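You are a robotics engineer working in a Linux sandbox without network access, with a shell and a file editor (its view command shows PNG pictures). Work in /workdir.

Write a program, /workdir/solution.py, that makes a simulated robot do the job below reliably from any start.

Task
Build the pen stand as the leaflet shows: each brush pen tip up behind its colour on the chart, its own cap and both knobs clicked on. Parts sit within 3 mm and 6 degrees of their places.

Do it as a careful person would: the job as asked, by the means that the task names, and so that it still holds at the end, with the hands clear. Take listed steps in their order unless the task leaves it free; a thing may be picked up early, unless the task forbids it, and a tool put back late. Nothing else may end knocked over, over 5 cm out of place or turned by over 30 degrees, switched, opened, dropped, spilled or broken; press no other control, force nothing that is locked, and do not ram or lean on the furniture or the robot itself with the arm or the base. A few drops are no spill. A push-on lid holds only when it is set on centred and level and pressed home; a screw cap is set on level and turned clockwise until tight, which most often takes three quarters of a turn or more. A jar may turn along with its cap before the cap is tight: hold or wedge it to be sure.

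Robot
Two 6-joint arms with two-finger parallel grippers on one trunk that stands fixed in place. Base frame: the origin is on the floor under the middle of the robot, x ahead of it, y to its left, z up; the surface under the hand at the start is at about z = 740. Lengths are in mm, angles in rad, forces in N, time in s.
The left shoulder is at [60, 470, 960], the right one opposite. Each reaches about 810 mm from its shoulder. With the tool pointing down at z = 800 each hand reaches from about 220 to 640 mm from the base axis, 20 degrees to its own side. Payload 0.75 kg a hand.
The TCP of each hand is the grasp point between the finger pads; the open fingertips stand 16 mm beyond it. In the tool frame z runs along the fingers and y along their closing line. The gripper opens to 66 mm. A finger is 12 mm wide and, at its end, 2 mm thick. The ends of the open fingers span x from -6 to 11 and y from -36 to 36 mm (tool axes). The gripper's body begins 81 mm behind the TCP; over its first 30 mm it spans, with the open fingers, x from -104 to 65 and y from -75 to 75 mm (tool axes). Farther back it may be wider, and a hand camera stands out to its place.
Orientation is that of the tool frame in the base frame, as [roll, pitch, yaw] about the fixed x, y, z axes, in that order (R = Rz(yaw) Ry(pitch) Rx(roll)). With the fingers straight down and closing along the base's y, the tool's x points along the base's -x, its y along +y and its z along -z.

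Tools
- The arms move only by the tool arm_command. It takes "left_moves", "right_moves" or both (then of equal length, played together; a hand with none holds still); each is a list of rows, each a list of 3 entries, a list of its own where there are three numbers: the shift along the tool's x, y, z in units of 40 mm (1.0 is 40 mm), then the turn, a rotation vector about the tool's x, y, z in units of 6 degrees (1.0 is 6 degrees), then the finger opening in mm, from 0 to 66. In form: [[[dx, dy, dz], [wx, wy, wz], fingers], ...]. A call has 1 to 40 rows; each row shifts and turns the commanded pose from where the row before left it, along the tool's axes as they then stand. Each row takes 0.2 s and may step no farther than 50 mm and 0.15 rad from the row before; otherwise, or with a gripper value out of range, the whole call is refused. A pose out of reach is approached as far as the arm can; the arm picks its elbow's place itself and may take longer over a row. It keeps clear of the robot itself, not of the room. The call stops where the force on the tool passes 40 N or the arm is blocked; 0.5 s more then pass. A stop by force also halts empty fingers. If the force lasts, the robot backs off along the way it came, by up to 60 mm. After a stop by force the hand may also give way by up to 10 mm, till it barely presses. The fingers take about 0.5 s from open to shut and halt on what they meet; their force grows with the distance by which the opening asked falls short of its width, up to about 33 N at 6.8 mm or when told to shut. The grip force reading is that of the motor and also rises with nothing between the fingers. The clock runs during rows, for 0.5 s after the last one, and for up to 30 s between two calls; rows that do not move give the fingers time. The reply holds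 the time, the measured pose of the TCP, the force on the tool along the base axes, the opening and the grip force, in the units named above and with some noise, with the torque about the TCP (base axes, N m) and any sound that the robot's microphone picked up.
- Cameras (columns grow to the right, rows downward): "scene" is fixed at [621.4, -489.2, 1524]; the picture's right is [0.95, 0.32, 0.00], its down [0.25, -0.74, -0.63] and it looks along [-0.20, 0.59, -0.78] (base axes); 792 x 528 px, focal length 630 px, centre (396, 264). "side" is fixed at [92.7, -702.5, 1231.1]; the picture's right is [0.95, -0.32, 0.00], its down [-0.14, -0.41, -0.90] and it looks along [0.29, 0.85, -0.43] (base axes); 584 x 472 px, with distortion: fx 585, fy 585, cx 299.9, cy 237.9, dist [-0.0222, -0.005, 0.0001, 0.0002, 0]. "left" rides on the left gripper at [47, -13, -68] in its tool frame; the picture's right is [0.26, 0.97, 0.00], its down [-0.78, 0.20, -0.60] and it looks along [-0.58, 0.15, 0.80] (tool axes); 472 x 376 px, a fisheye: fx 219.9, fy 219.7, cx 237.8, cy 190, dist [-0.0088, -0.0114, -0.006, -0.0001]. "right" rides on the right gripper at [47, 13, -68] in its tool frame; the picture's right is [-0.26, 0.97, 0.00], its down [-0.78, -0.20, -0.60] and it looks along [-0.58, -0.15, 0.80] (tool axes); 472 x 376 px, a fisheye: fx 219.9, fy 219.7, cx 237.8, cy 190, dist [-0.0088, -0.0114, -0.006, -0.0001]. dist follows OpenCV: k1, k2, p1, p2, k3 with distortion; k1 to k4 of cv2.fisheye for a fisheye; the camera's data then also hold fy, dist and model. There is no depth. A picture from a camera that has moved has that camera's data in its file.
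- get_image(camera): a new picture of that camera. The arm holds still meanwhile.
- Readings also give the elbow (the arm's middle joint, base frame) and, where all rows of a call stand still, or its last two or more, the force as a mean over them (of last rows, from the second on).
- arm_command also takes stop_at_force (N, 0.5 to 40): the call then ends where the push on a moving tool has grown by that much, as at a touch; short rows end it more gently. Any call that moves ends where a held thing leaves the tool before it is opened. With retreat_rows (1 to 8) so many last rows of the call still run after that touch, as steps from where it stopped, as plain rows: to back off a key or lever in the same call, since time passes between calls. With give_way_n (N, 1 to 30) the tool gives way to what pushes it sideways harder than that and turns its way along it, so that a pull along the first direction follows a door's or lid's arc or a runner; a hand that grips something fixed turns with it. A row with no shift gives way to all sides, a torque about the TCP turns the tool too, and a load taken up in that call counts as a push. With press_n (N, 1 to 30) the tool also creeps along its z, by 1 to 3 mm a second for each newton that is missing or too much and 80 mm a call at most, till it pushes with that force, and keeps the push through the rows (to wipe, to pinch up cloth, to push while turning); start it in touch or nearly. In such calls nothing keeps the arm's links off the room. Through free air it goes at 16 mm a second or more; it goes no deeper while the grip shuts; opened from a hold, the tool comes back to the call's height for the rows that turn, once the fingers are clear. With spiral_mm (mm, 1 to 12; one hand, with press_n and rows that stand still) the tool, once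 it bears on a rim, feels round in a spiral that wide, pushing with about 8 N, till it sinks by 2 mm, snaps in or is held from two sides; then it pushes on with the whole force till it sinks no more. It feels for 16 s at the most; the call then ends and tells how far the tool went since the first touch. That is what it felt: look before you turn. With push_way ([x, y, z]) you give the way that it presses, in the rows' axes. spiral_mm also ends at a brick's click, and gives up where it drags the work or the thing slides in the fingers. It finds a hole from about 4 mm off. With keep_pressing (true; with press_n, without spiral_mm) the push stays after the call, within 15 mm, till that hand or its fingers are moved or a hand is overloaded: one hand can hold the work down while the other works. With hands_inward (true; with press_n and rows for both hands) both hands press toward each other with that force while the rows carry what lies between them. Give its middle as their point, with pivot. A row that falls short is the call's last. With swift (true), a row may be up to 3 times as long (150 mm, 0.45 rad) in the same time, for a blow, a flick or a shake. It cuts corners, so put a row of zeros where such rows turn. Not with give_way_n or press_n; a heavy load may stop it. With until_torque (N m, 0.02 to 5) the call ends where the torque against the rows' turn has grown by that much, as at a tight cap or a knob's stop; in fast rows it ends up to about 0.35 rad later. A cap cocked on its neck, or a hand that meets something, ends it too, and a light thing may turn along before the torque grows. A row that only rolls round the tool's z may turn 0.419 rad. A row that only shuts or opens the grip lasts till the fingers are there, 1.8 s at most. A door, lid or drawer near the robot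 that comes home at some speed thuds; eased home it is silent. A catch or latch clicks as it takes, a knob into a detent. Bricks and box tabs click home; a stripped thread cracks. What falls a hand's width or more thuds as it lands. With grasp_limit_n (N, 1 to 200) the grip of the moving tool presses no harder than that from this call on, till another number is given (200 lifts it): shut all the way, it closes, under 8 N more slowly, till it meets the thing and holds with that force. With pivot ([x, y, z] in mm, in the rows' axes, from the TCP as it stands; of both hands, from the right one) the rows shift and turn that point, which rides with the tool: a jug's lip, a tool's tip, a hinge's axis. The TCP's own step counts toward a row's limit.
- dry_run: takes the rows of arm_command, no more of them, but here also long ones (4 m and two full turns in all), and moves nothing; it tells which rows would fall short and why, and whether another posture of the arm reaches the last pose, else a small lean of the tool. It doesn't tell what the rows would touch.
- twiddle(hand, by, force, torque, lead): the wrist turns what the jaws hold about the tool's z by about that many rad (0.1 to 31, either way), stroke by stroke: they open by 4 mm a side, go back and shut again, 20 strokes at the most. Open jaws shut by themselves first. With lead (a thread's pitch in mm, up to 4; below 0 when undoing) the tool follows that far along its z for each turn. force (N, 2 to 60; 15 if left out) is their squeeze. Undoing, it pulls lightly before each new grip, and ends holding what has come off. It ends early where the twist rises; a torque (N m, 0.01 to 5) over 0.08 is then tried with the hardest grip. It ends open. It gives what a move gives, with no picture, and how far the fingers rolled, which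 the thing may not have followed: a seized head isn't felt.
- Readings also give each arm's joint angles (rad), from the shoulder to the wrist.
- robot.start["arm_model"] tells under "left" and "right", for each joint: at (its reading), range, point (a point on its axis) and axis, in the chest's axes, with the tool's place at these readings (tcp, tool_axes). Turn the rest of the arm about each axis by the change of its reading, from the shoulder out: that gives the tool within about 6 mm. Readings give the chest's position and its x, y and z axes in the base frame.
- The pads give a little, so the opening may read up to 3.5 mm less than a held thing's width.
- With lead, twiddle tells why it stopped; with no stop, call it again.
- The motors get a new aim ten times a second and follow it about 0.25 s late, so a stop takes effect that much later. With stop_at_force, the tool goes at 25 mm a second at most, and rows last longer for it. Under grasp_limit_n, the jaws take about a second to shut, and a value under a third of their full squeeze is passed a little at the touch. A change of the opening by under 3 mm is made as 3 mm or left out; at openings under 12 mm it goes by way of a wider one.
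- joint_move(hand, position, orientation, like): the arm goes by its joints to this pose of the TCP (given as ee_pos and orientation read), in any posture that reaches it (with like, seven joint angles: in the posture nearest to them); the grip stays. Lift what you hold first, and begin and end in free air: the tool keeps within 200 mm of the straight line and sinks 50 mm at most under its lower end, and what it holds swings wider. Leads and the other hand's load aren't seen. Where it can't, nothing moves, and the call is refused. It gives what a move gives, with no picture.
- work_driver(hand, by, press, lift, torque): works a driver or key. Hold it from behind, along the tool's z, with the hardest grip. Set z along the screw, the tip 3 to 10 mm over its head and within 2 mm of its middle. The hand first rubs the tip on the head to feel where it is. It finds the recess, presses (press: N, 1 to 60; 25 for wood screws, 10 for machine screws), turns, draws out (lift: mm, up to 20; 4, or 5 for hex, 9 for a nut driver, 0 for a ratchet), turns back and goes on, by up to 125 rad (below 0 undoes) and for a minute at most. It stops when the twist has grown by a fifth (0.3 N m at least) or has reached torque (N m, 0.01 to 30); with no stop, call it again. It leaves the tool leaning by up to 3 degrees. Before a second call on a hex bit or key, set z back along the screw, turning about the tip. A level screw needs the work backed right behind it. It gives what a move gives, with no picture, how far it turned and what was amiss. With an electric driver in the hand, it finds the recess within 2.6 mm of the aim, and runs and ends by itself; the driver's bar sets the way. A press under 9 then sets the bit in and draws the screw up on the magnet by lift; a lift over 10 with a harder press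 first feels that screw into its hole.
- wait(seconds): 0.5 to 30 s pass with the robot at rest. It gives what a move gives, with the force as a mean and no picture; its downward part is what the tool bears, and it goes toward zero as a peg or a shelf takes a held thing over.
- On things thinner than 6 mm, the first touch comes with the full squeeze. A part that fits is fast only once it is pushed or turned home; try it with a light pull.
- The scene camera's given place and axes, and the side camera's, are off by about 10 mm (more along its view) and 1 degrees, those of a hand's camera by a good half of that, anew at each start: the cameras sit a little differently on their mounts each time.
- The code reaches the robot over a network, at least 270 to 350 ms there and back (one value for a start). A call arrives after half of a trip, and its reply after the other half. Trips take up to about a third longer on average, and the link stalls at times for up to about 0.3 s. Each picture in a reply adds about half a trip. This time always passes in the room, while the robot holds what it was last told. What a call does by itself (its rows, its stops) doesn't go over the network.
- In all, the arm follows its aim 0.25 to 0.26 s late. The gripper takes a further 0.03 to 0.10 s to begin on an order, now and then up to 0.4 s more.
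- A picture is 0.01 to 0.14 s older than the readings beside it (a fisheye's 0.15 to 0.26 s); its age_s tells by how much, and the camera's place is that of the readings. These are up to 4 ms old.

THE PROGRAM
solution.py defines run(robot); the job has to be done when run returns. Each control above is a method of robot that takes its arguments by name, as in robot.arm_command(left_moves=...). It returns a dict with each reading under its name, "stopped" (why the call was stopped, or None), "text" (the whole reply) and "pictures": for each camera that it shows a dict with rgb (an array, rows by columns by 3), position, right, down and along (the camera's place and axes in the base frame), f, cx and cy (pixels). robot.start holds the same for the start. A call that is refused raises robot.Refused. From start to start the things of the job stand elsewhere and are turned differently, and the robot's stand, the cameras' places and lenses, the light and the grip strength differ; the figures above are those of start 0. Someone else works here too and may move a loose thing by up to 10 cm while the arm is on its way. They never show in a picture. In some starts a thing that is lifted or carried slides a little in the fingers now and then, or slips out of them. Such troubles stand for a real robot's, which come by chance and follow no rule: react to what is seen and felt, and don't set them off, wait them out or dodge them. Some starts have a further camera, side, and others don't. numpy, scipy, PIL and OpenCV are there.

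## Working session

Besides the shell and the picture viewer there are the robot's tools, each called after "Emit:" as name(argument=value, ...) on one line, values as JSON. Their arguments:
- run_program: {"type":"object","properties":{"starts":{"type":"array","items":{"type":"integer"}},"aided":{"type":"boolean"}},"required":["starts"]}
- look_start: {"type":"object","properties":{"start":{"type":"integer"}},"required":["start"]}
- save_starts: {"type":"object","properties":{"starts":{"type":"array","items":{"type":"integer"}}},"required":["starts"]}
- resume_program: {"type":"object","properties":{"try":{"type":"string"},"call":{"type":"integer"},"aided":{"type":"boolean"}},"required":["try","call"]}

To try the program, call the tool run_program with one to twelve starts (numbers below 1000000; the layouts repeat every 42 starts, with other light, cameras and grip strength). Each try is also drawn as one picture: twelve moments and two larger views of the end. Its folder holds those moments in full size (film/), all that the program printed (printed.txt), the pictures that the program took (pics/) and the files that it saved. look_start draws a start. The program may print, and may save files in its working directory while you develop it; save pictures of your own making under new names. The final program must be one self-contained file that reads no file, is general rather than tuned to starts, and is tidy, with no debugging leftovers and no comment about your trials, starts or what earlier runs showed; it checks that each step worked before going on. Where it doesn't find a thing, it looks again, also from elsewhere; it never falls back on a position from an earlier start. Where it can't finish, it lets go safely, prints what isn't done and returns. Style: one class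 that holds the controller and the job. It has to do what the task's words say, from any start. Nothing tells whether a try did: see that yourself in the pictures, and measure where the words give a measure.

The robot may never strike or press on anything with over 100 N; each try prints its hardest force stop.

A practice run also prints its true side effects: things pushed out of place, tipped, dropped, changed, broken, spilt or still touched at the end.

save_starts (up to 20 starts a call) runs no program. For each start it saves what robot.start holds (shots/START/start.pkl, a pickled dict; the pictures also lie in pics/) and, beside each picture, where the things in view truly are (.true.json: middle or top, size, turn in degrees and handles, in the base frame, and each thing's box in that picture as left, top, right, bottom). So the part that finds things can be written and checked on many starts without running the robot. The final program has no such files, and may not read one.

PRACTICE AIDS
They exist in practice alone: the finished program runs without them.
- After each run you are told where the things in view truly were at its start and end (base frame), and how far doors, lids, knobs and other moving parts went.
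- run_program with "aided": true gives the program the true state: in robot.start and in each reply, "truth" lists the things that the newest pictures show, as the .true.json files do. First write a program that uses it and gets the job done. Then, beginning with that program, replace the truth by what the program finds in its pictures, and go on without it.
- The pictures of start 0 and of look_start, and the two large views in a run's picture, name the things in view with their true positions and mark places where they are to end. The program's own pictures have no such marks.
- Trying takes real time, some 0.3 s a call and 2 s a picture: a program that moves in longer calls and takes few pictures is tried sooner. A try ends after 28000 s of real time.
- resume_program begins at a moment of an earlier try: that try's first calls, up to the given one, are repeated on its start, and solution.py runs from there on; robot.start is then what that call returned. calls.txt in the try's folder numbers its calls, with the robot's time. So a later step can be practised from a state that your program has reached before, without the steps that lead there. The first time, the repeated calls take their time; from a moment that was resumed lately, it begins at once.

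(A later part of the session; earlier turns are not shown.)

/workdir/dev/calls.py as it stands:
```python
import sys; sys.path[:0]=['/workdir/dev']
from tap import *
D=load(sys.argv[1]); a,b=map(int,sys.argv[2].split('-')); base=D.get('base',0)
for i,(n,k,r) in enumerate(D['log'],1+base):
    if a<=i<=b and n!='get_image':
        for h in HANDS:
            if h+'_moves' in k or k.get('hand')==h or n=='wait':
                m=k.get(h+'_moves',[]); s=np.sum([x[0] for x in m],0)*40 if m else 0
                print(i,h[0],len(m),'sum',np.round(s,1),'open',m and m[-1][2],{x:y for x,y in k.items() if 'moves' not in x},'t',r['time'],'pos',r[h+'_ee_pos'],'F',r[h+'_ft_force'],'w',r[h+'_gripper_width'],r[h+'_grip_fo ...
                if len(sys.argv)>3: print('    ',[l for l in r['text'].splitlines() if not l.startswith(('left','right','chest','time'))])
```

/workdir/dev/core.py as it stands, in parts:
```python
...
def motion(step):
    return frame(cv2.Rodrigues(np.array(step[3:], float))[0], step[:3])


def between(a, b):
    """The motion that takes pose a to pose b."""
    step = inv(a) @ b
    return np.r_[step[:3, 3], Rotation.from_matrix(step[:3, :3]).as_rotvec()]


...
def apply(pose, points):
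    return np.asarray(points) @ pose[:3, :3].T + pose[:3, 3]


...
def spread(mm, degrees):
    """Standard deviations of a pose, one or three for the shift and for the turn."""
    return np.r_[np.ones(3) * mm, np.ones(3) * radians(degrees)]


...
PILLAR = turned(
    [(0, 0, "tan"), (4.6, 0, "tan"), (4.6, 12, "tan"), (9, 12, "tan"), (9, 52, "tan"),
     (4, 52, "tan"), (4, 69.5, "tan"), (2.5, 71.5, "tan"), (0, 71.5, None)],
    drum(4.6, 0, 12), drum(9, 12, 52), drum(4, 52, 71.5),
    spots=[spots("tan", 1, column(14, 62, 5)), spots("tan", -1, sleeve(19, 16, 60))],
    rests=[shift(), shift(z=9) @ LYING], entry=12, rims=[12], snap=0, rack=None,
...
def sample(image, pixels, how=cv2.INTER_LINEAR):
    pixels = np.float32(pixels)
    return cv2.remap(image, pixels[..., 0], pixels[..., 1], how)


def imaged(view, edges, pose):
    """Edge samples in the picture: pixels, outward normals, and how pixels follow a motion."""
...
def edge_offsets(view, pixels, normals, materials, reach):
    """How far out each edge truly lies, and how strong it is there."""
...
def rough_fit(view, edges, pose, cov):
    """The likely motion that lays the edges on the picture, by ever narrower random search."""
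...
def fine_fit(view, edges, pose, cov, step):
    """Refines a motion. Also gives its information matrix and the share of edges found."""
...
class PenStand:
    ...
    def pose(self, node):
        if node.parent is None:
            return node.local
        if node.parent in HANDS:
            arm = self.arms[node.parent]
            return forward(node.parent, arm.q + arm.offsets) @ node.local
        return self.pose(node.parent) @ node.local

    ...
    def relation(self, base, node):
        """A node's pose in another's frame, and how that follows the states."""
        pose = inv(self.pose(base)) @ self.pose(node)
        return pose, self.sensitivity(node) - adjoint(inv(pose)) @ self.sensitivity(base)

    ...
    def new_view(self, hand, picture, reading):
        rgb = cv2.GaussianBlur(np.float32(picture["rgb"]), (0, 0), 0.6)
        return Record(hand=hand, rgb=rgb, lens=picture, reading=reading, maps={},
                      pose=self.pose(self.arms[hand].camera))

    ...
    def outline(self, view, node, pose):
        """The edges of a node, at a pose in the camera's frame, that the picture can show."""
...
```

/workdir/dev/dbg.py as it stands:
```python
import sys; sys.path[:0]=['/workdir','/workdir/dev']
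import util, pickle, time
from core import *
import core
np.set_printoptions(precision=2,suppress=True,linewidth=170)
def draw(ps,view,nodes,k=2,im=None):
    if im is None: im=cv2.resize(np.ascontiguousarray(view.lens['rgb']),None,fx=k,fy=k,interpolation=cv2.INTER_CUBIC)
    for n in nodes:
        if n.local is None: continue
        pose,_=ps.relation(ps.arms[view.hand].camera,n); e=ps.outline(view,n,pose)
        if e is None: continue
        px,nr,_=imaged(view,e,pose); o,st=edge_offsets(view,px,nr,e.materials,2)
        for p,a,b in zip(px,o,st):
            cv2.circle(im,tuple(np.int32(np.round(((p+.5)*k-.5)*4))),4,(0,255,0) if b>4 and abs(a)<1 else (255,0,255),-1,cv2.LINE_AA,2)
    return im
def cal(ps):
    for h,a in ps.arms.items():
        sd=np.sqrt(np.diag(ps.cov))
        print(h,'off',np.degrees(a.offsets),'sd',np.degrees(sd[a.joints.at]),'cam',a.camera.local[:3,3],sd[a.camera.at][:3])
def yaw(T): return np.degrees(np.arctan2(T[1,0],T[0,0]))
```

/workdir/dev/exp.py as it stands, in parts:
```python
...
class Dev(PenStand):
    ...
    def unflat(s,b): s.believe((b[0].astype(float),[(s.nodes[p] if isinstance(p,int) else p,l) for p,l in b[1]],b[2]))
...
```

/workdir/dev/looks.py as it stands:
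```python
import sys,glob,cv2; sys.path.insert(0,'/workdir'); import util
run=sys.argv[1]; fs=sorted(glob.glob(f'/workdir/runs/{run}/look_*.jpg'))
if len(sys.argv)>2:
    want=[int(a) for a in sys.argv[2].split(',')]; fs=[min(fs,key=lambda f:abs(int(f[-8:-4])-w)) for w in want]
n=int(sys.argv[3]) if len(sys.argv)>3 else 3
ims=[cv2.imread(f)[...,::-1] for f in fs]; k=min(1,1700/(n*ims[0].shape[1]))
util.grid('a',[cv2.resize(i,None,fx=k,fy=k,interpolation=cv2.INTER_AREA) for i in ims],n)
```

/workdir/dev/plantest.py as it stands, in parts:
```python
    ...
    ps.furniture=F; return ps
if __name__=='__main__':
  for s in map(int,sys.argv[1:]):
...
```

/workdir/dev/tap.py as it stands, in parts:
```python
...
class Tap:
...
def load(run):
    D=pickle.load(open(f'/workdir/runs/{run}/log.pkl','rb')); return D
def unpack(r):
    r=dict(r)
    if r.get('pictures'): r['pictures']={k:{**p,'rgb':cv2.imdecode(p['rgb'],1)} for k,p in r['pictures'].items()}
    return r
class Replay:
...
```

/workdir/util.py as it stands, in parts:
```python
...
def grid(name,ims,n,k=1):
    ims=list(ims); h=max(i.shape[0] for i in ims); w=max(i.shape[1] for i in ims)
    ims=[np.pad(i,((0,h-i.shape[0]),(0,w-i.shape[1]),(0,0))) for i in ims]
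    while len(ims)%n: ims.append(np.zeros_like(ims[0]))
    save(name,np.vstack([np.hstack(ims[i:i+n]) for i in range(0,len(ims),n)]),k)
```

View /workdir/runs/019_start27/film.png

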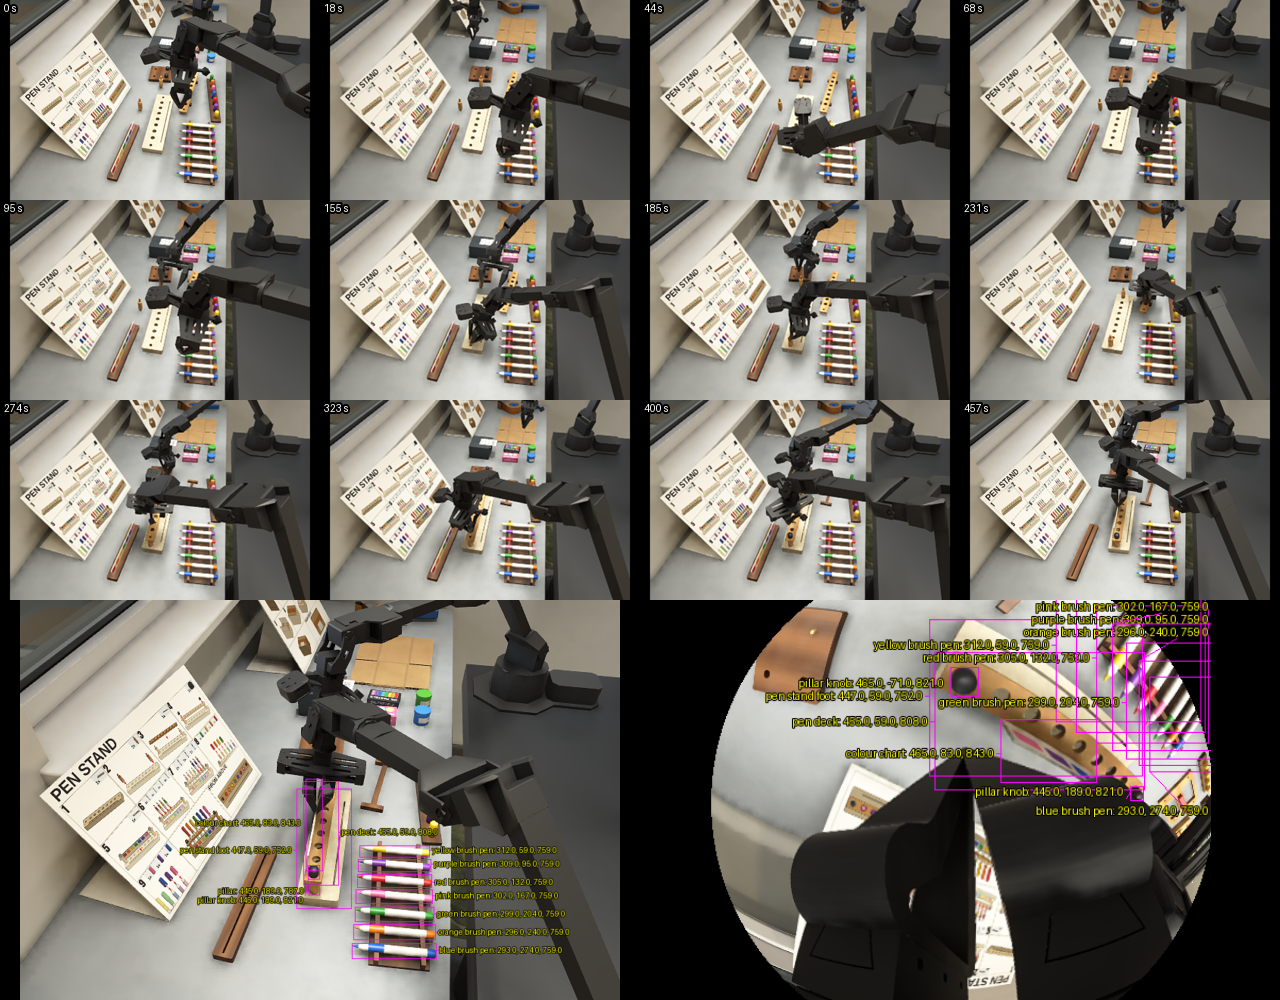

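```bash
cd /workdir; python3 dev/calls.py 019_start27 233-241 1 | cut -c1-330; echo; tail -n 22 runs/019_start14/notes.txt | cut -c1-220;  python3 dev/calls.py 019_start14 200-260 1 | tail -n 12| cut -c1-330
```

```text
233 l 6 sum [ 2.7 -6.3 26.5] open 19 {} t 443.4 pos [558.2, 221.4, 797.7] F [-0.6, 0.1, 2.0] w 18.9 0.0 
     ['stops so far: 1, the hardest at 41 N']
234 l 2 sum [-0.4 -0.9  1. ] open 19 {} t 444.7 pos [557.6, 221.1, 796.2] F [0.8, 0.2, 2.6] w 18.9 0.1 
     ['stops so far: 1, the hardest at 41 N']
235 l 4 sum [-0. -0.  0.] open 0.0 {'grasp_limit_n': 200} t 446.5 pos [557.1, 221.2, 795.7] F [-4.2, 2.8, 3.0] w 1.9 27.2 
     ['stops so far: 1, the hardest at 41 N']
236 l 6 sum [ -7.2  12.3 -56. ] open 0.0 {} t 448.6 pos [557.9, 220.0, 830.6] F [1.8, -0.4, -3.2] w 1.9 27.1 
     ['stops so far: 1, the hardest at 41 N']
238 l 7 sum [-159.2 -127.3   10.5] open 0.0 {} t 451.7 pos [457.8, 79.3, 841.8] F [-0.4, 9.0, 1.6] w 1.9 26.4 
     ['stops so far: 1, the hardest at 41 N']
240 l 6 sum [ 16.1  28.1 -46.7] open 0.0 {} t 454.3 pos [459.7, 86.8, 856.8] F [1.7, -0.2, -9.6] w 1.9 26.8 
     ['stops so far: 1, the hardest at 41 N']
241 r 6 sum [-11.9  -1.7 -52.5] open 0.0 {} t 456.4 pos [474.8, -68.5, 924.1] F [1.5, -0.9, -5.3] w 0.0 18.9 
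     ['stops so far: 1, the hardest at 41 N']

[209]   above [0.6 -0.1 0.9 0.0 0.0 0.2] F [9.1 7.3 -1.9]
[210]   down [0.9 0.7 5.9 0.3 -0.3 0.0] F [0.2 0.0 1.3]
[211]   down [2.0 0.4 0.8 0.5 -0.5 -0.0] F [1.5 0.6 5.9]
[212]   down [3.9 2.0 1.0 0.9 -1.0 -0.1] F [0.8 -0.2 10.3]
[214]  track r 1.00 0.49 [0.77, 0.83, 0.76] [0.5 -0.2 2.4 -1.5 -5.9 -0.1] doubt 1.23 w 17.00 true [481, -77, 823] t6 est [478.3 -81.2 822.2]
[214]   in [4.4 2.5 1.8 1.2 -0.5 -0.3] F [2.4 1.5 2.1]
[218]  look r foot 1.0 knob 1.0 true [477, -79, 822] t0 est [474.4 -83.9 820.8]
[218] seated knob True [0.5 -0.0 0.4] [-0.2 -0.2 0.0] False
[220]  look r foot 0.96 deck 0.81 knob 1.0 true [477, -79, 822] t0 est [474.2 -83.7 821.4]
[223]    TEXT ['heard: snap']
[224] push 14 False [1.0 -0.2 0.1]
[226] push 22 False [2.2 -0.4 -0.5]
[228] push 30 False [3.6 -0.3 -0.4]
[230]  look r foot 0.99 knob 1.0 true [477, -79, 821] t0 est [474.1 -83.9 819.3]
[230] seated knob True [0.1 0.2 -1.1] [0.5 0.0 0.0] False
[230] === done knob 428
[230] plan chart take  left grip 0.00 [2.5 0.0 44.0] lean 2.79 q [20.0 51.0 61.0 -2.0 66.0 -61.0] gape 16 cost 0.55
[232]  look l chart 0.93 true [587, 294, 765] t0 est [587.1 289.0 767.7]
[234]  look l chart 0.93 true [587, 294, 765] t0 est [587.0 288.8 767.7]
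[239]  track l [0.94] [0.1 -0.5 -2.6 -0.8 -1.9 -0.4] doubt 2.00 w 2.00 true [587, 294, 804] t2 est [586.9 288.8 805.3]
[239] plan chart put GOAL left grip 2.05 [3.9 -0.2 46.5] lean 4.06 q [51.0 54.0 52.0 -4.0 73.0 -34.0] gape 10 cost 1.05
[241] TROUBLE the foot is not where it should be
236 l 2 sum [-0.2 -0.7  1.1] open 19 {} t 438.2 pos [587.1, 291.2, 793.2] F [1.5, 0.5, 0.9] w 19.0 0.0 
     []
237 l 4 sum [-0. -0.  0.] open 0.0 {'grasp_limit_n': 200} t 440.0 pos [587.5, 291.1, 792.8] F [1.0, -0.3, 6.6] w 2.0 23.1 
     []
238 l 6 sum [ -5.2   7.8 -60.6] open 0.0 {} t 442.1 pos [586.8, 291.4, 832.5] F [1.0, -0.4, -3.4] w 2.0 23.2 
     []
240 l 10 sum [-209.6 -205.     3.4] open 0.0 {} t 445.5 pos [457.2, 65.2, 837.5] F [-0.4, 8.5, 1.3] w 2.0 23.3 
     []
242 l 6 sum [ 14.   33.2 -45.4] open 0.0 {} t 448.1 pos [459.1, 73.1, 850.0] F [6.3, -4.9, -7.6] w 2.0 23.0 
     []
243 r 5 sum [-12.6  -0.5 -47.8] open 0.0 {} t 449.9 pos [477.7, -78.5, 924.4] F [1.7, 0.5, -3.9] w 0.0 16.4 
     []
```

```bash
cd /workdir; grep -n "TROUBLE\|done\|TEXT\|push" runs/019_start14/notes.txt | cut -c1-200; echo;  grep -n "TROUBLE\|done\|TEXT\|push" runs/019_start24/notes.txt | cut -c1-200
```

```text
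23:[84]    TEXT ['the left tool went since the first touch: [-0.6, 0.6, -11.7]', 'stopped in row 2 (left hand): it sank and bears again, or is held from two sides; the comm']
30:[91] === done pillar 190
45:[115] === done pillar 226
61:[139] === done deck 264
85:[186]    TEXT ['heard: snap']
86:[187] push 14 False [-1.1 -0.4 -1.5]
87:[189] push 22 False [-0.6 -0.3 -1.7]
88:[191] push 30 False [0.3 -0.3 -1.8]
91:[193] === done knob 367
108:[223]    TEXT ['heard: snap']
109:[224] push 14 False [1.0 -0.2 0.1]
110:[226] push 22 False [2.2 -0.4 -0.5]
111:[228] push 30 False [3.6 -0.3 -0.4]
114:[230] === done knob 428
120:[241] TROUBLE the foot is not where it should be

16:[65] === done pillar 143
26:[84]    TEXT ['the right tool went since the first touch: [0.1, -0.1, -11.8]', 'stopped in row 2 (right hand): it sank and bears again, or is held from two sides; the com']
33:[91] === done pillar 184
48:[117] === done deck 227
72:[166]    TEXT ['heard: snap']
73:[167] push 14 False [0.8 -0.6 -0.9]
74:[169] push 22 False [1.1 -0.7 -0.7]
75:[171] push 30 False [1.5 -0.7 -0.8]
78:[173] === done knob 335
93:[196] TROUBLE the knob does not go home
104:[209] TROUBLE the knob does not go home
115:[225] TROUBLE the knob does not go home
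125:[236] TROUBLE the knob does not go home
136:[251] TROUBLE the knob does not go home
146:[264] TROUBLE the knob does not go home
156:[278] TROUBLE the knob does not go home
166:[289] TROUBLE the knob does not go home
176:[300] TROUBLE the knob does not go home
```

```bash
cd /workdir; sed -n 48,116p runs/019_start24/notes.txt | cut -c1-200; python3 dev/looks.py 019_start24 186,188,196,209,236,300 3
```

```text
[117] === done deck 227
[117] plan knob take  right grip 15.00 [-0.2 0.0 19.3] lean 14.65 q [32.0 61.0 45.0 -1.0 59.0 2.0] gape 16 cost 0.92
[119]  look r knob 0.97 true [596, -143, 765] t0 est [597.1 -140.1 766.0]
[121]  look r knob 1.0 true [596, -143, 765] t0 est [597.3 -139.9 765.4]
[127]  track r [0.85, 0.89] [2.1 -0.4 -0.9 -0.1 2.9 -0.0] doubt 1.98 w 17.60 true [598, -141, 799] t1 est [601.3 -137.5 797.6]
[127] plan knob put  right grip 17.88 [-3.3 0.3 20.1] lean 17.88 q [64.0 51.0 69.0 -8.0 43.0 24.0] gape 16 cost 0.66
[129]  track r 0.88 0.59 [0.83, 0.81, 0.78] [2.6 -0.5 -1.5 -0.2 4.2 -0.0] doubt 1.56 w 17.60 true [338, 48, 774] t3 est [341.2 52.4 771.8]
[131]  track r 0.90 0.65 [0.91] [2.6 -0.5 -1.4 -0.2 3.8 -0.0] doubt 1.44 w 17.60 true [339, 47, 762] t5 est [342.4 51.4 760.6]
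[132]   down [3.0 1.2 1.5 0.1 -0.7 0.2] F [-1.9 -3.6 1.6]
[135] plan knob take  left grip 0.00 [2.5 0.0 19.0] lean 0.66 q [56.0 46.0 78.0 -1.0 56.0 -3.0] gape 16 cost 0.42
[138]  look l knob 1.0 true [342, 50, 749] t0 est [341.7 52.0 749.5]
[140]  look l knob 1.0 true [342, 50, 749] t0 est [341.9 51.8 748.5]
[144]  track l [0.86, 0.79, 0.79] [0.7 0.4 1.7 0.2 -3.8 0.0] doubt 1.48 w 17.80 true [342, 49, 792] t0 est [341.5 51.5 791.5]
[144] plan knob put GOAL left grip 3.83 [2.9 -0.4 17.1] lean 3.83 q [27.0 55.0 45.0 -4.0 80.0 -81.0] gape 16 cost 1.15
[146]  track l 1.00 0.99 [0.82, 0.71, 0.55] [0.8 0.4 1.5 0.2 -3.9 0.0] doubt 0.89 w 17.80 true [580, 226, 856] t4 est [578.7 228.5 856.7]
[148]  track l 1.00 0.93 [0.78, 0.65, 0.65] [0.9 0.4 1.3 0.3 -4.0 0.0] doubt 0.85 w 17.80 true [578, 224, 836] t4 est [577.3 226.2 836.1]
[153]   above [0.8 -0.3 -1.4 -0.1 -0.2 0.0] F [5.0 -2.7 0.0]
[154]   down [-0.3 -0.1 5.8 -0.0 -0.1 0.4] F [1.8 -0.1 0.3]
[155]   down [0.9 -1.3 0.3 -0.2 -0.3 -0.0] F [2.6 -1.5 6.8]
[157]  track l 1.00 0.92 [0.74, 0.73, 0.58] [0.8 0.3 1.2 0.3 -3.7 0.0] doubt 0.84 w 17.80 true [579, 220, 824] t4 est [578.6 223.0 823.9]
[157]   in [0.3 -1.2 1.8 0.2 -0.2 0.1] F [-6.1 2.6 -1.5]
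[161]  look l foot 1.0 knob 1.0 true [579, 221, 822] t0 est [577.9 223.8 822.5]
[161] seated knob True [0.8 -0.2 0.4] [-0.2 -0.2 -0.0] False
[163]  look l foot 1.0 deck 0.94 knob 0.86 true [579, 221, 822] t0 est [578.0 224.3 823.7]
[166]    TEXT ['heard: snap']
[167] push 14 False [0.8 -0.6 -0.9]
[169] push 22 False [1.1 -0.7 -0.7]
[171] push 30 False [1.5 -0.7 -0.8]
[173]  look l foot 1.0 knob 0.89 true [579, 221, 821] t0 est [578.7 224.1 821.5]
[173] seated knob True [0.2 0.4 -0.6] [0.3 0.2 -0.0] False
[173] === done knob 335
[173] plan knob take  right grip 25.00 [-2.0 0.0 19.1] lean 25.11 q [22.0 49.0 72.0 28.0 47.0 -70.0] gape 16 cost 1.07
[175]  look r knob 1.0 true [566, -195, 765] t0 est [567.8 -191.8 765.5]
[177]  look r knob 1.0 true [566, -195, 765] t0 est [568.0 -191.3 765.0]
[183]  track r [0.85, 0.92] [1.6 -0.4 -1.3 -0.3 4.2 -0.0] doubt 2.19 w 17.60 true [569, -196, 799] t1 est [571.7 -189.4 796.3]
[183] plan knob put GOAL right grip 29.16 [-5.0 0.3 20.1] lean 29.21 q [41.0 52.0 55.0 0.0 43.0 0.0] gape 16 cost 0.85
[185]  track r 1.00 0.95 [0.9] [1.8 -0.5 -1.5 -0.3 4.1 0.0] doubt 1.36 w 17.60 true [554, -41, 860] t4 est [557.6 -36.4 858.9]
[187]  track r 1.00 0.90 [0.95] [1.9 -0.5 -1.5 -0.4 4.1 0.0] doubt 1.21 w 17.60 true [555, -43, 846] t4 est [558.3 -37.9 845.0]
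[189]  track l 1.00 0.96 [] [1.9 -0.5 -1.5 -0.4 4.1 0.0] doubt 1.25 w 17.60 true [555, -43, 845] t4 est [558.0 -38.0 843.9]
[191]   above [-0.3 -0.0 -0.5 -0.1 0.1 -0.2] F [-6.3 -6.2 -0.5]
[192]   down [0.6 0.8 8.4 0.2 -0.2 -0.0] F [0.9 1.2 4.2]
[193]   down [2.9 1.6 8.6 0.7 -0.8 -0.1] F [-1.5 -1.1 8.6]
[194]   down [4.6 2.0 8.4 0.9 -1.3 -0.1] F [-2.4 -1.5 11.4]
[196]  track r 1.00 0.86 [0.95] [2.0 -0.5 -1.6 -0.4 4.0 0.0] doubt 1.13 w 17.60 true [561, -39, 832] t6 est [564.3 -33.3 830.7]
[196]   in [5.4 1.8 8.5 0.9 -1.6 -0.1] F [5.7 4.7 -0.9]
[196] TROUBLE the knob does not go home
[197] plan knob put GOAL right grip 28.96 [-5.4 0.3 20.4] lean 29.00 q [41.0 52.0 55.0 0.0 44.0 0.0] gape 16 cost 0.84
[199]  track r 0.99 0.96 [0.9] [2.1 -0.5 -1.7 -0.5 4.0 0.0] doubt 1.09 w 17.60 true [557, -40, 861] t4 est [560.8 -34.8 859.8]
[201]  track r 1.00 0.93 [0.95] [2.2 -0.5 -1.7 -0.5 3.9 0.0] doubt 1.05 w 17.60 true [556, -40, 846] t4 est [559.6 -35.4 845.3]
[203]  track l 1.00 0.97 [] [2.2 -0.5 -1.7 -0.5 3.9 0.0] doubt 1.10 w 17.60 true [556, -41, 846] t4 est [559.3 -35.4 844.6]
[204]   above [0.2 -0.3 -0.6 0.0 0.1 -0.2] F [-5.5 -5.1 0.5]
[205]   down [1.0 -0.9 7.9 -0.2 -0.2 -0.1] F [-2.3 -2.9 5.5]
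[206]   down [3.6 1.2 8.1 0.5 -1.0 -0.1] F [1.8 0.9 8.8]
[207]   down [5.6 1.9 8.4 1.1 -1.4 -0.2] F [0.0 0.2 11.3]
[209]  track r 0.99 0.58 [0.94] [2.2 -0.5 -1.7 -0.5 3.8 0.0] doubt 1.04 w 17.60 true [561, -39, 832] t6 est [565.1 -33.7 830.7]
[209]   in [6.3 1.7 8.5 1.1 -1.6 -0.2] F [2.7 2.0 -0.5]
[209] TROUBLE the knob does not go home
[210] plan knob put GOAL right grip 28.76 [-5.5 0.3 20.5] lean 28.81 q [41.0 52.0 55.0 0.0 44.0 -0.0] gape 16 cost 0.83
[212]  track r 0.99 0.96 [0.9] [2.3 -0.5 -1.6 -0.5 3.7 0.0] doubt 1.02 w 17.40 true [556, -40, 865] t4 est [559.9 -34.9 863.3]
[214]  track r 1.00 0.96 [0.95] [2.4 -0.5 -1.7 -0.5 3.7 0.0] doubt 1.00 w 17.40 true [555, -41, 848] t3 est [558.9 -35.4 847.7]
[216]  track l 1.00 0.97 [] [2.4 -0.5 -1.7 -0.5 3.7 0.0] doubt 1.06 w 17.40 true [554, -41, 848] t3 est [558.3 -35.7 845.9]
[220]   above [-0.0 0.8 1.5 0.1 -0.1 0.3] F [-2.3 -2.1 0.4]
[221]   down [1.2 1.5 7.8 0.2 -0.3 0.3] F [-0.3 -0.1 4.5]
[222]   down [3.7 3.0 8.0 0.8 -1.0 0.3] F [-0.1 0.2 8.0]
[223]   down [6.2 2.7 7.9 0.9 -1.5 -0.0] F [-1.0 -1.8 10.6]
[225]  track r 1.00 0.86 [0.88, 0.86, 0.85] [2.5 -0.5 -1.7 -0.5 3.7 0.0] doubt 1.01 w 17.40 true [562, -37, 832] t5 est [565.7 -32.0 830.4]
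[225]   in [6.6 3.3 8.2 1.0 -1.9 0.1] F [3.6 3.8 0.1]
[225] TROUBLE the knob does not go home
[226] plan knob put GOAL right grip 28.68 [-5.7 0.3 20.5] lean 28.73 q [41.0 52.0 55.0 1.0 44.0 -0.0] gape 16 cost 0.85
```

View /workdir/v/a.png

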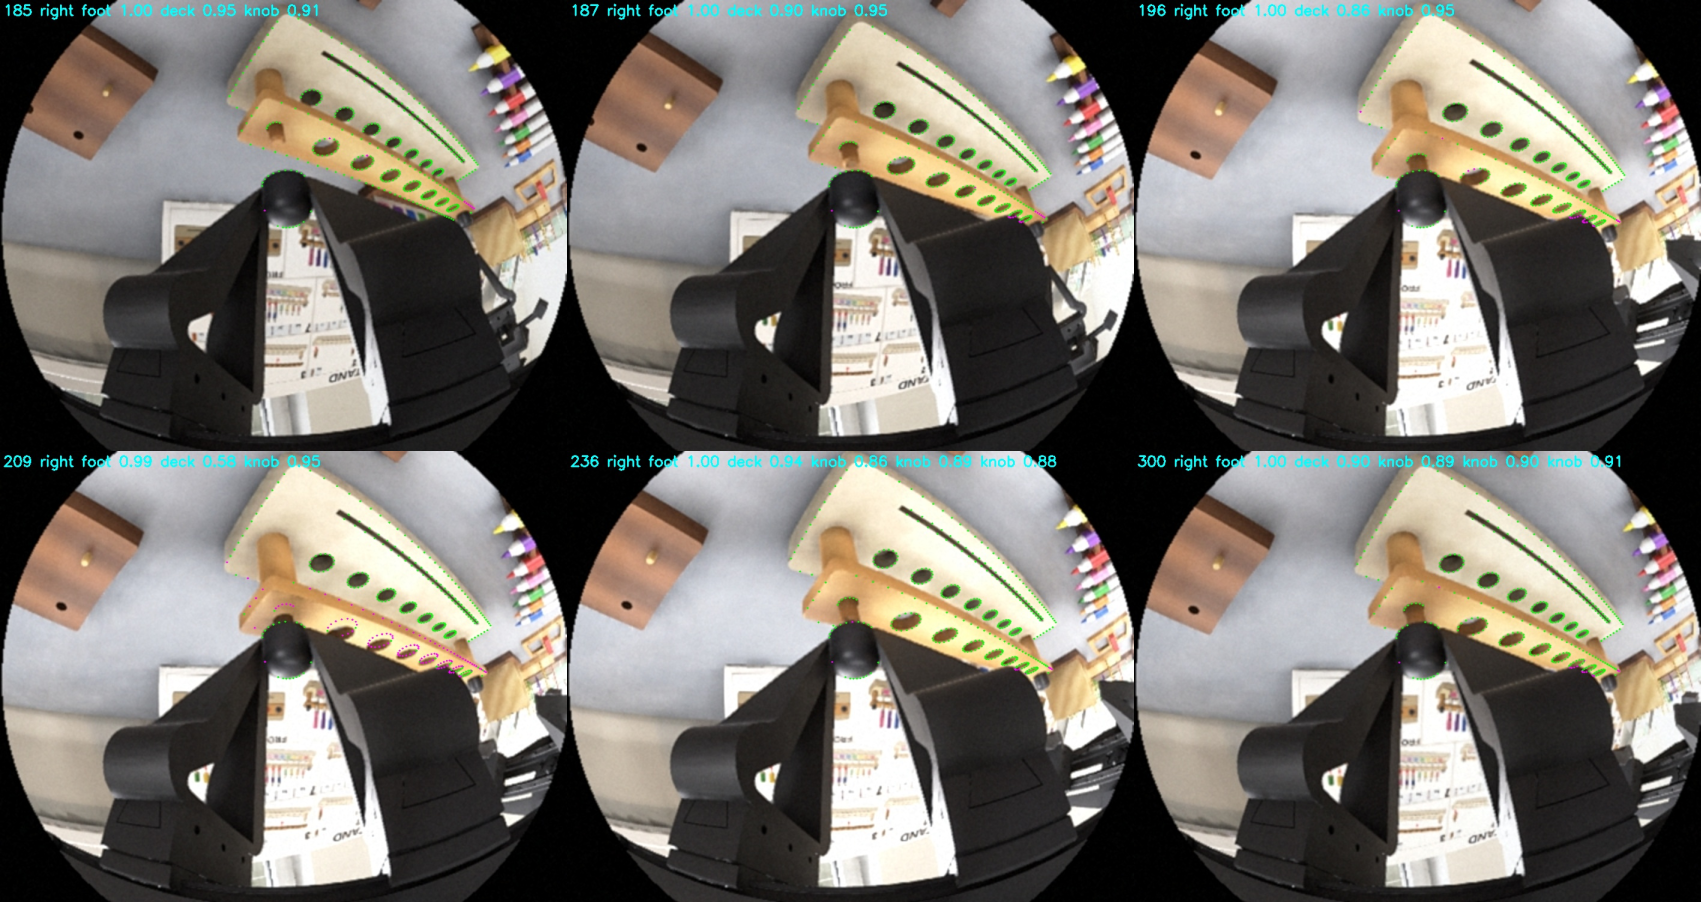

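```bash
cd /workdir; cut -c1-200 runs/019_start9/notes.txt | head -n 90
```

```text
[43] missing []
[43] plan pillar take  left grip 56.00 [-6.9 0.0 70.7] lean 56.83 q [40.0 66.0 45.0 -33.0 15.0 37.0] gape 16 cost 3.80
[45]  look l pillar 0.97 true [651, 16, 776] t0 est [656.9 14.8 776.7]
[47]  look l pillar 0.91 true [651, 16, 776] t0 est [656.9 14.8 777.0]
[49] TROUBLE the pillar is not where it should be
[57] plan pillar take  right grip 64.00 [-7.9 0.0 51.6] lean 27.90 q [23.0 58.0 59.0 8.0 36.0 164.0] gape 16 cost 2.41
[59]  look r pillar 0.94 true [657, -195, 749] t90 est [661.5 -195.7 746.2]
[61]  look r pillar 0.97 true [657, -195, 749] t90 est [661.2 -195.8 746.8]
[65]  track r [0.96] [0.6 -0.5 -0.1 -0.3 -0.1 -0.0] doubt 1.00 w 16.60 true [658, -197, 796] t90 est [661.4 -198.1 794.1]
[65] plan pillar put GOAL right grip 63.90 [-8.4 0.3 51.7] lean 63.93 q [61.0 70.0 43.0 -76.0 38.0 94.0] gape 16 cost 2.31
[68]  track r 1.00 [0.78, 0.82, 0.76] [0.8 -0.5 -0.4 0.1 2.7 -0.0] doubt 0.52 w 16.60 true [507, 104, 825] t3 est [515.2 103.6 826.2]
[70]  track r 0.97 [0.86, 0.82, 0.76] [1.0 -0.4 -0.4 0.2 2.5 -0.0] doubt 0.46 w 16.60 true [507, 100, 808] t5 est [514.7 100.1 809.3]
[74]   above [-0.5 0.0 -1.7 -0.2 -0.1 0.1] F [2.8 4.7 -4.5]
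[75]   down [2.9 2.8 12.5 0.0 -0.9 0.5] F [-5.0 -8.6 7.2]
[76]    TEXT ['the right tool went since the first touch: [-0.3, -0.6, -2.0]']
[77]  track r 0.90 [0.79, 0.8, 0.72] [-3.9 0.2 2.1 0.8 6.9 -0.0] doubt 0.54 w 16.60 true [509, 103, 800] t2 est [515.1 102.5 801.2]
[77]   felt [-2.2 1.3 12.8 -0.5 3.2 -0.7] F [-1.1 -1.5 6.8]
[77] TROUBLE the pillar does not go in
[78] plan pillar put GOAL right grip 70.89 [-9.9 0.5 48.7] lean 70.95 q [58.0 64.0 60.0 -120.0 26.0 130.0] gape 16 cost 5.34
[81]  track r 1.00 [0.83, 0.8, 0.73] [-3.8 0.3 2.2 0.9 7.0 -0.0] doubt 0.48 w 16.60 true [507, 100, 815] t4 est [513.6 100.4 816.2]
[83]  track r 0.94 [0.83, 0.8, 0.73] [-4.2 0.3 2.2 0.9 7.3 -0.0] doubt 0.45 w 16.60 true [507, 99, 800] t4 est [513.0 98.8 801.4]
[87]   above [-0.2 -0.9 -1.7 -0.1 0.2 -0.2] F [0.2 -0.4 -2.2]
[88]   down [1.4 1.5 11.3 0.1 -0.8 -0.0] F [-6.0 -7.1 8.2]
[89]    TEXT ['the right tool went since the first touch: [-0.4, -1.3, -7.9]', 'stopped in row 2 (right hand): it sank and bears again, or is held from two sides; the com']
[90]  track r 0.96 [0.86, 0.82, 0.74] [-6.8 0.2 2.7 0.6 9.8 0.0] doubt 0.60 w 16.60 true [509, 101, 791] t4 est [514.8 100.8 792.5]
[90]   felt [-0.8 -0.3 4.0 -0.0 0.9 -0.2] F [-1.5 -2.5 5.6]
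[91]   down [1.1 1.1 4.1 0.3 -0.3 0.0] F [-6.0 -7.3 3.7]
[92]   down [2.4 2.1 4.0 0.6 -0.6 -0.0] F [-5.6 -7.4 4.7]
[94]  track r 0.95 [0.91] [-10.5 -0.0 3.3 0.3 13.9 0.1] doubt 0.65 w 16.60 true [511, 102, 791] t1 est [516.2 102.1 792.5]
[94]   in [-0.5 -0.3 4.1 -1.9 2.6 0.0] F [-1.0 -0.6 -3.8]
[94] TROUBLE the pillar does not go home
[95] plan pillar put  right grip 77.86 [-9.1 0.3 47.5] lean 77.92 q [59.0 62.0 71.0 -120.0 46.0 139.0] gape 16 cost 2.63
[97]  track r 0.98 [0.84, 0.82, 0.73] [-12.9 0.0 4.0 0.3 16.2 0.1] doubt 0.65 w 16.60 true [516, 37, 832] t2 est [520.8 36.4 833.2]
[99]  track r 1.00 [0.86, 0.81, 0.74] [-13.8 0.1 4.0 0.3 16.6 0.1] doubt 0.47 w 16.60 true [517, 38, 817] t5 est [520.7 37.1 818.1]
[102]   above [-0.4 0.5 1.6 0.1 -0.1 0.2] F [0.1 -0.3 1.8]
[103]   down [-0.7 0.8 4.6 0.0 0.1 0.2] F [-2.8 -5.0 2.8]
[104]   down [0.0 1.5 -0.4 0.2 -0.2 0.1] F [-4.5 -6.1 4.8]
[106]  track r 0.00 [0.95] [-13.7 0.1 4.3 0.3 17.1 0.1] doubt 1.19 w 16.60 true [516, 38, 787] t4 est [520.4 36.9 788.3]
[106]   in [0.0 1.6 -0.1 0.1 0.2 0.1] F [0.8 0.2 -2.2]
[109] plan pillar take  left grip 15.00 [1.4 0.0 40.5] lean 14.80 q [43.0 61.0 43.0 -1.0 62.0 3.0] gape 16 cost 0.85
[111]  look l pillar 0.54 true [515, 35, 786] t10 est [520.4 36.9 788.3]
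[111] TROUBLE the pillar is not where it should be
[118] TROUBLE no grip takes the pillar to its place
[119] TROUBLE no grip takes the pillar to its place
[119] TROUBLE no grip takes the pillar to its place
[119] TROUBLE no grip takes the pillar to its place
```

```bash
cd /workdir; cat dev/tap.py; python3 dev/looks.py 019_start9 47,65,68,70,83,94 3
```

```text
import sys; sys.path[:0]=['/workdir','/workdir/dev']
import pickle, time, traceback
from dbg import *
class Tap:
    def __init__(s,robot): s.robot=robot; s.start=robot.start; s.Refused=robot.Refused; s.log=[]; s.n=0; s.spent=0
    def __getattr__(s,name):
        def call(**kw):
            t=time.time(); r=getattr(s.robot,name)(**kw); s.n+=1; s.spent+=time.time()-t
            c=dict(r)
            if c.get('pictures'): c['pictures']={k:{**p,'rgb':cv2.imencode('.png',p['rgb'])[1]} for k,p in c['pictures'].items()}
            s.log.append((name,kw,c)); return r
        return call
    def dump(s,**more): pickle.dump(dict(start=s.start,log=s.log,**more),open('log.pkl','wb'))
def load(run):
    D=pickle.load(open(f'/workdir/runs/{run}/log.pkl','rb')); return D
def unpack(r):
    r=dict(r)
    if r.get('pictures'): r['pictures']={k:{**p,'rgb':cv2.imdecode(p['rgb'],1)} for k,p in r['pictures'].items()}
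    return r
class Replay:
    class Refused(Exception): pass
    def __init__(s,D): s.start=D['start']; s.log=D['log']; s.n=0
    def __getattr__(s,name):
        def call(**kw):
            if s.n>=len(s.log): raise EOFError
            n,k,r=s.log[s.n]; s.n+=1
            assert n==name,(s.n,n,name)
            return unpack(r)
        return call
```

View /workdir/v/a.png

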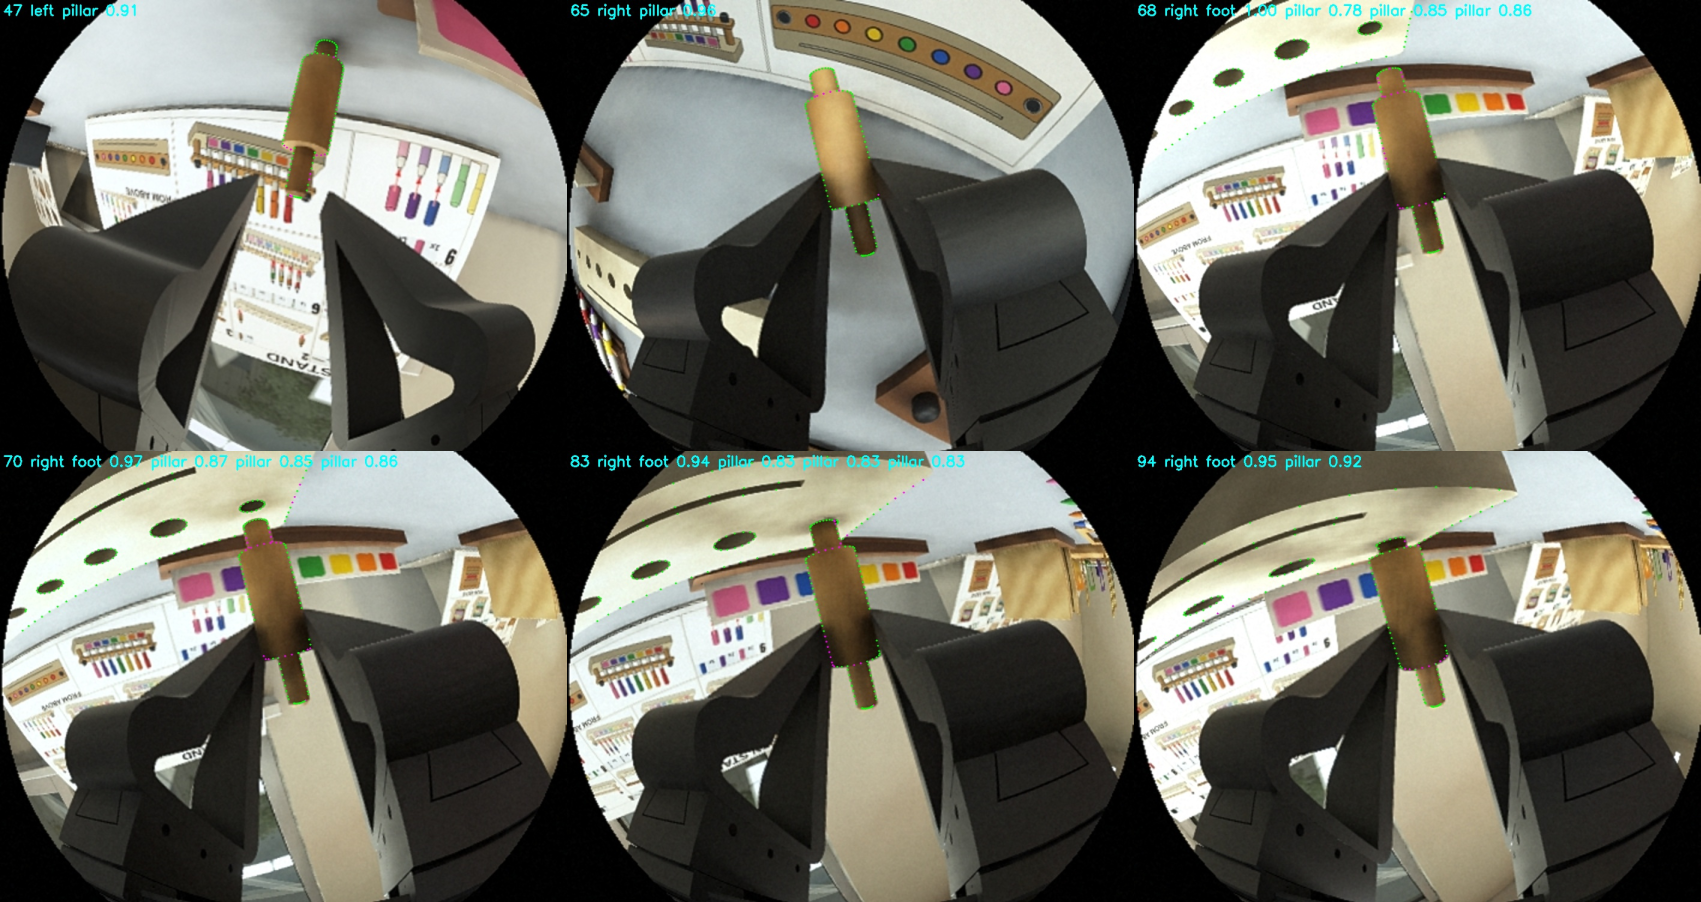

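```bash
cd /workdir; cat dev/dbg.py; cat > dev/bias.py <<'E'
import sys; sys.path[:0]=['/workdir/dev']
from exp import *
import core
def views(run):
    D=load(run); base=D.get('base',0); ps=Dev(Tap(Replay(D))); ps.shown=[]
    for n,hand,b,arms in D['seen']:
        name,kw,r=D['log'][n-1-base]; ps.unflat(b)
        for h,(w,k) in arms.items(): ps.arms[h].width=w; ps.arms[h].holds=ps.nodes[k] if k else None
        yield ps,n,hand,unpack(r)
if __name__=='__main__':
  for run in sys.argv[1:]:
    rows=[]
    for ps,n,hand,r in views(run):
        part=ps.arms[hand].holds
        if not part or part.shape is not PILLAR: continue
        v=ps.new_view(hand,r['pictures'][hand],r); pose,_=ps.relation(ps.arms[hand].camera,part)
        cov=np.diag(spread(3,4)**2); e=ps.outline(v,part,pose); st=rough_fit(v,e,pose,cov); e=ps.outline(v,part,pose@motion(st))
        st,_,sh=fine_fit(v,e,pose,cov,st); px,nr,sl=imaged(v,e,pose@motion(st)); off,strength=edge_offsets(v,px,nr,e.materials,2)
        s=sample(v.rgb,px[:,None]+nr[:,None]*np.array([[-3],[3]])).mean(2); c=(s[:,1]-s[:,0])
        ok=(strength>8)&(abs(off)<1.5); rows.append(np.c_[c,s[:,1],off][ok])
        L=part.local; T=inv(ps.arms[hand].camera.local); e6=between(inv(ps.arms[hand].camera.local@pose@motion(st))@np.eye(4),np.eye(4))
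        A=ps.arms[hand].camera.local@pose@motion(st)
        print(n,hand[0],round(sh,2),'pivot',np.degrees(np.arctan2(A[0,2],-A[2,2])).round(1),'side',np.degrees(A[1,2]).round(1),'grip pt',apply(A,(0,0,40)).round(1),'rms',off[ok].std().round(2),'mean',off[ok].mean().round(2))
    R=np.vstack(rows)
    for a,b in zip([-200,-80,-40,-10,10,40,80,130],[-80,-40,-10,10,40,80,130,255]):
        m=(R[:,0]>=a)&(R[:,0]<b); print(run,a,b,m.sum(),m.any() and np.median(R[m,2]).round(2))
E
OMP_NUM_THREADS=1 python3 dev/bias.py 019_start9 019_start27
```

```text
import sys; sys.path[:0]=['/workdir','/workdir/dev']
import util, pickle, time
from core import *
import core
np.set_printoptions(precision=2,suppress=True,linewidth=170)
def draw(ps,view,nodes,k=2,im=None):
    if im is None: im=cv2.resize(np.ascontiguousarray(view.lens['rgb']),None,fx=k,fy=k,interpolation=cv2.INTER_CUBIC)
    for n in nodes:
        if n.local is None: continue
        pose,_=ps.relation(ps.arms[view.hand].camera,n); e=ps.outline(view,n,pose)
        if e is None: continue
        px,nr,_=imaged(view,e,pose); o,st=edge_offsets(view,px,nr,e.materials,2)
        for p,a,b in zip(px,o,st):
            cv2.circle(im,tuple(np.int32(np.round(((p+.5)*k-.5)*4))),4,(0,255,0) if b>4 and abs(a)<1 else (255,0,255),-1,cv2.LINE_AA,2)
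    return im
def cal(ps):
    for h,a in ps.arms.items():
        sd=np.sqrt(np.diag(ps.cov))
        print(h,'off',np.degrees(a.offsets),'sd',np.degrees(sd[a.joints.at]),'cam',a.camera.local[:3,3],sd[a.camera.at][:3])
def yaw(T): return np.degrees(np.arctan2(T[1,0],T[0,0]))
65 r 0.94 pivot -63.9 side 0.3 grip pt [ 6.8 -0.4 12.7] rms 0.28 mean 0.23
68 r 0.88 pivot -67.0 side -0.3 grip pt [ 6.2 -0.6 14.8] rms 0.4 mean 0.51
70 r 0.84 pivot -66.7 side -0.3 grip pt [ 6.1 -0.6 14.9] rms 0.4 mean 0.48
77 r 0.81 pivot -71.2 side -0.9 grip pt [ 5.  -0.3 12.1] rms 0.37 mean 0.22
81 r 0.84 pivot -71.2 side -1.0 grip pt [ 4.8 -0.3 12.4] rms 0.38 mean 0.31
83 r 0.83 pivot -71.5 side -1.0 grip pt [ 4.9 -0.3 12.1] rms 0.38 mean 0.34
90 r 0.85 pivot -74.4 side -0.6 grip pt [ 5.2 -0.2 10.8] rms 0.43 mean 0.03
94 r 0.94 pivot -79.2 side -0.5 grip pt [ 5.7 -0.1  9.5] rms 0.4 mean 0.07
97 r 0.84 pivot -80.4 side -0.3 grip pt [ 5.7 -0.1  9.4] rms 0.52 mean 0.02
99 r 0.84 pivot -80.9 side -0.2 grip pt [6.1 0.1 8.7] rms 0.47 mean -0.27
106 r 0.93 pivot -81.1 side -0.4 grip pt [ 4.7 -0.2 10.8] rms 0.37 mean 0.01
019_start9 -200 -80 3 -0.21
019_start9 -80 -40 43 0.41
019_start9 -40 -10 66 0.11
019_start9 -10 10 15 0.13
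019_start9 10 40 67 0.15
019_start9 40 80 157 0.14
019_start9 80 130 372 0.18
019_start9 130 255 169 0.3
54 l 0.78 pivot -28.4 side 0.3 grip pt [0.5 0.7 0.2] rms 0.32 mean 0.5
56 l 0.8 pivot -29.2 side 0.6 grip pt [0.  0.9 0.5] rms 0.34 mean 0.7
58 l 0.86 pivot -29.2 side 0.6 grip pt [0.2 0.8 0.1] rms 0.35 mean 0.67
62 l 0.76 pivot -17.9 side -0.0 grip pt [ 1.7  0.4 -3.9] rms 0.44 mean 0.22
66 l 0.78 pivot -17.0 side 0.0 grip pt [ 2.1  0.3 -4. ] rms 0.4 mean 0.2
68 l 0.82 pivot -16.6 side -0.1 grip pt [ 2.6  0.1 -4.4] rms 0.32 mean -0.15
75 l 0.81 pivot -16.1 side -0.2 grip pt [ 2.1  0.4 -4.1] rms 0.27 mean 0.19
88 r 0.81 pivot -16.2 side 0.2 grip pt [-0.7 -0.3  0.7] rms 0.37 mean 0.48
90 r 0.75 pivot -16.1 side 0.2 grip pt [-0.8 -0.3  0.7] rms 0.33 mean 0.5
92 r 0.74 pivot -16.2 side 0.2 grip pt [-0.6 -0.3  0.7] rms 0.39 mean 0.52
98 r 0.7 pivot -15.7 side 0.2 grip pt [-0.4 -0.2  0.4] rms 0.36 mean 0.42
019_start27 -200 -80 4 -0.26
019_start27 -80 -40 35 0.66
019_start27 -40 -10 27 0.93
019_start27 -10 10 7 -0.06
019_start27 10 40 40 0.26
019_start27 40 80 171 0.3
019_start27 80 130 212 0.34
019_start27 130 255 136 0.4
```

```bash
cd /workdir; cat > dev/zoom.py <<'E'
import sys; sys.path[:0]=['/workdir/dev']
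from bias import *
def crop(ps,v,part,pose,k=5,pad=12,overlay=True):
    e=ps.outline(v,part,pose); px,nr,_=imaged(v,e,pose); a=np.int32(np.maximum(px.min(0)-pad,0)); b=np.int32(px.max(0)+pad)
    im=cv2.resize(np.ascontiguousarray(v.lens['rgb'][a[1]:b[1],a[0]:b[0]]),None,fx=k,fy=k,interpolation=cv2.INTER_CUBIC)
    im=np.uint8(255*(im/255.)**0.7)
    if overlay:
        for p in px: cv2.circle(im,tuple(np.int32(np.round(((p-a+.5)*k-.5)*4))),4,(0,255,0),-1,cv2.LINE_AA,2)
    return im
if __name__=='__main__':
    ims=[]; k=int(sys.argv[2])
    for spec in sys.argv[3:]:
        run,ns=spec.split(':'); ns=[int(a) for a in ns.split(',')]
        for ps,n,hand,r in views(run):
            if n not in ns: continue
            v=ps.new_view(hand,r['pictures'][hand],r)
            part=min([p for p in ps.parts if p.name.endswith(sys.argv[1]) and p.local is not None],key=lambda p:norm((ps.pose(p)-v.pose)[:3,3]))
            pose,_=ps.relation(ps.arms[hand].camera,part)
            cov=np.diag(spread(2,3)**2); e=ps.outline(v,part,pose); st=rough_fit(v,e,pose,cov); e=ps.outline(v,part,pose@motion(st))
            st,_,sh=fine_fit(v,e,pose,cov,st); ims.append(crop(ps,v,part,pose@motion(st),k))
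    util.grid('a',ims,min(len(ims),5))
E
OMP_NUM_THREADS=1 python3 dev/zoom.py pillar 5 019_start9:47,65,68 019_start27:58,92
```

```text
(no output)
```

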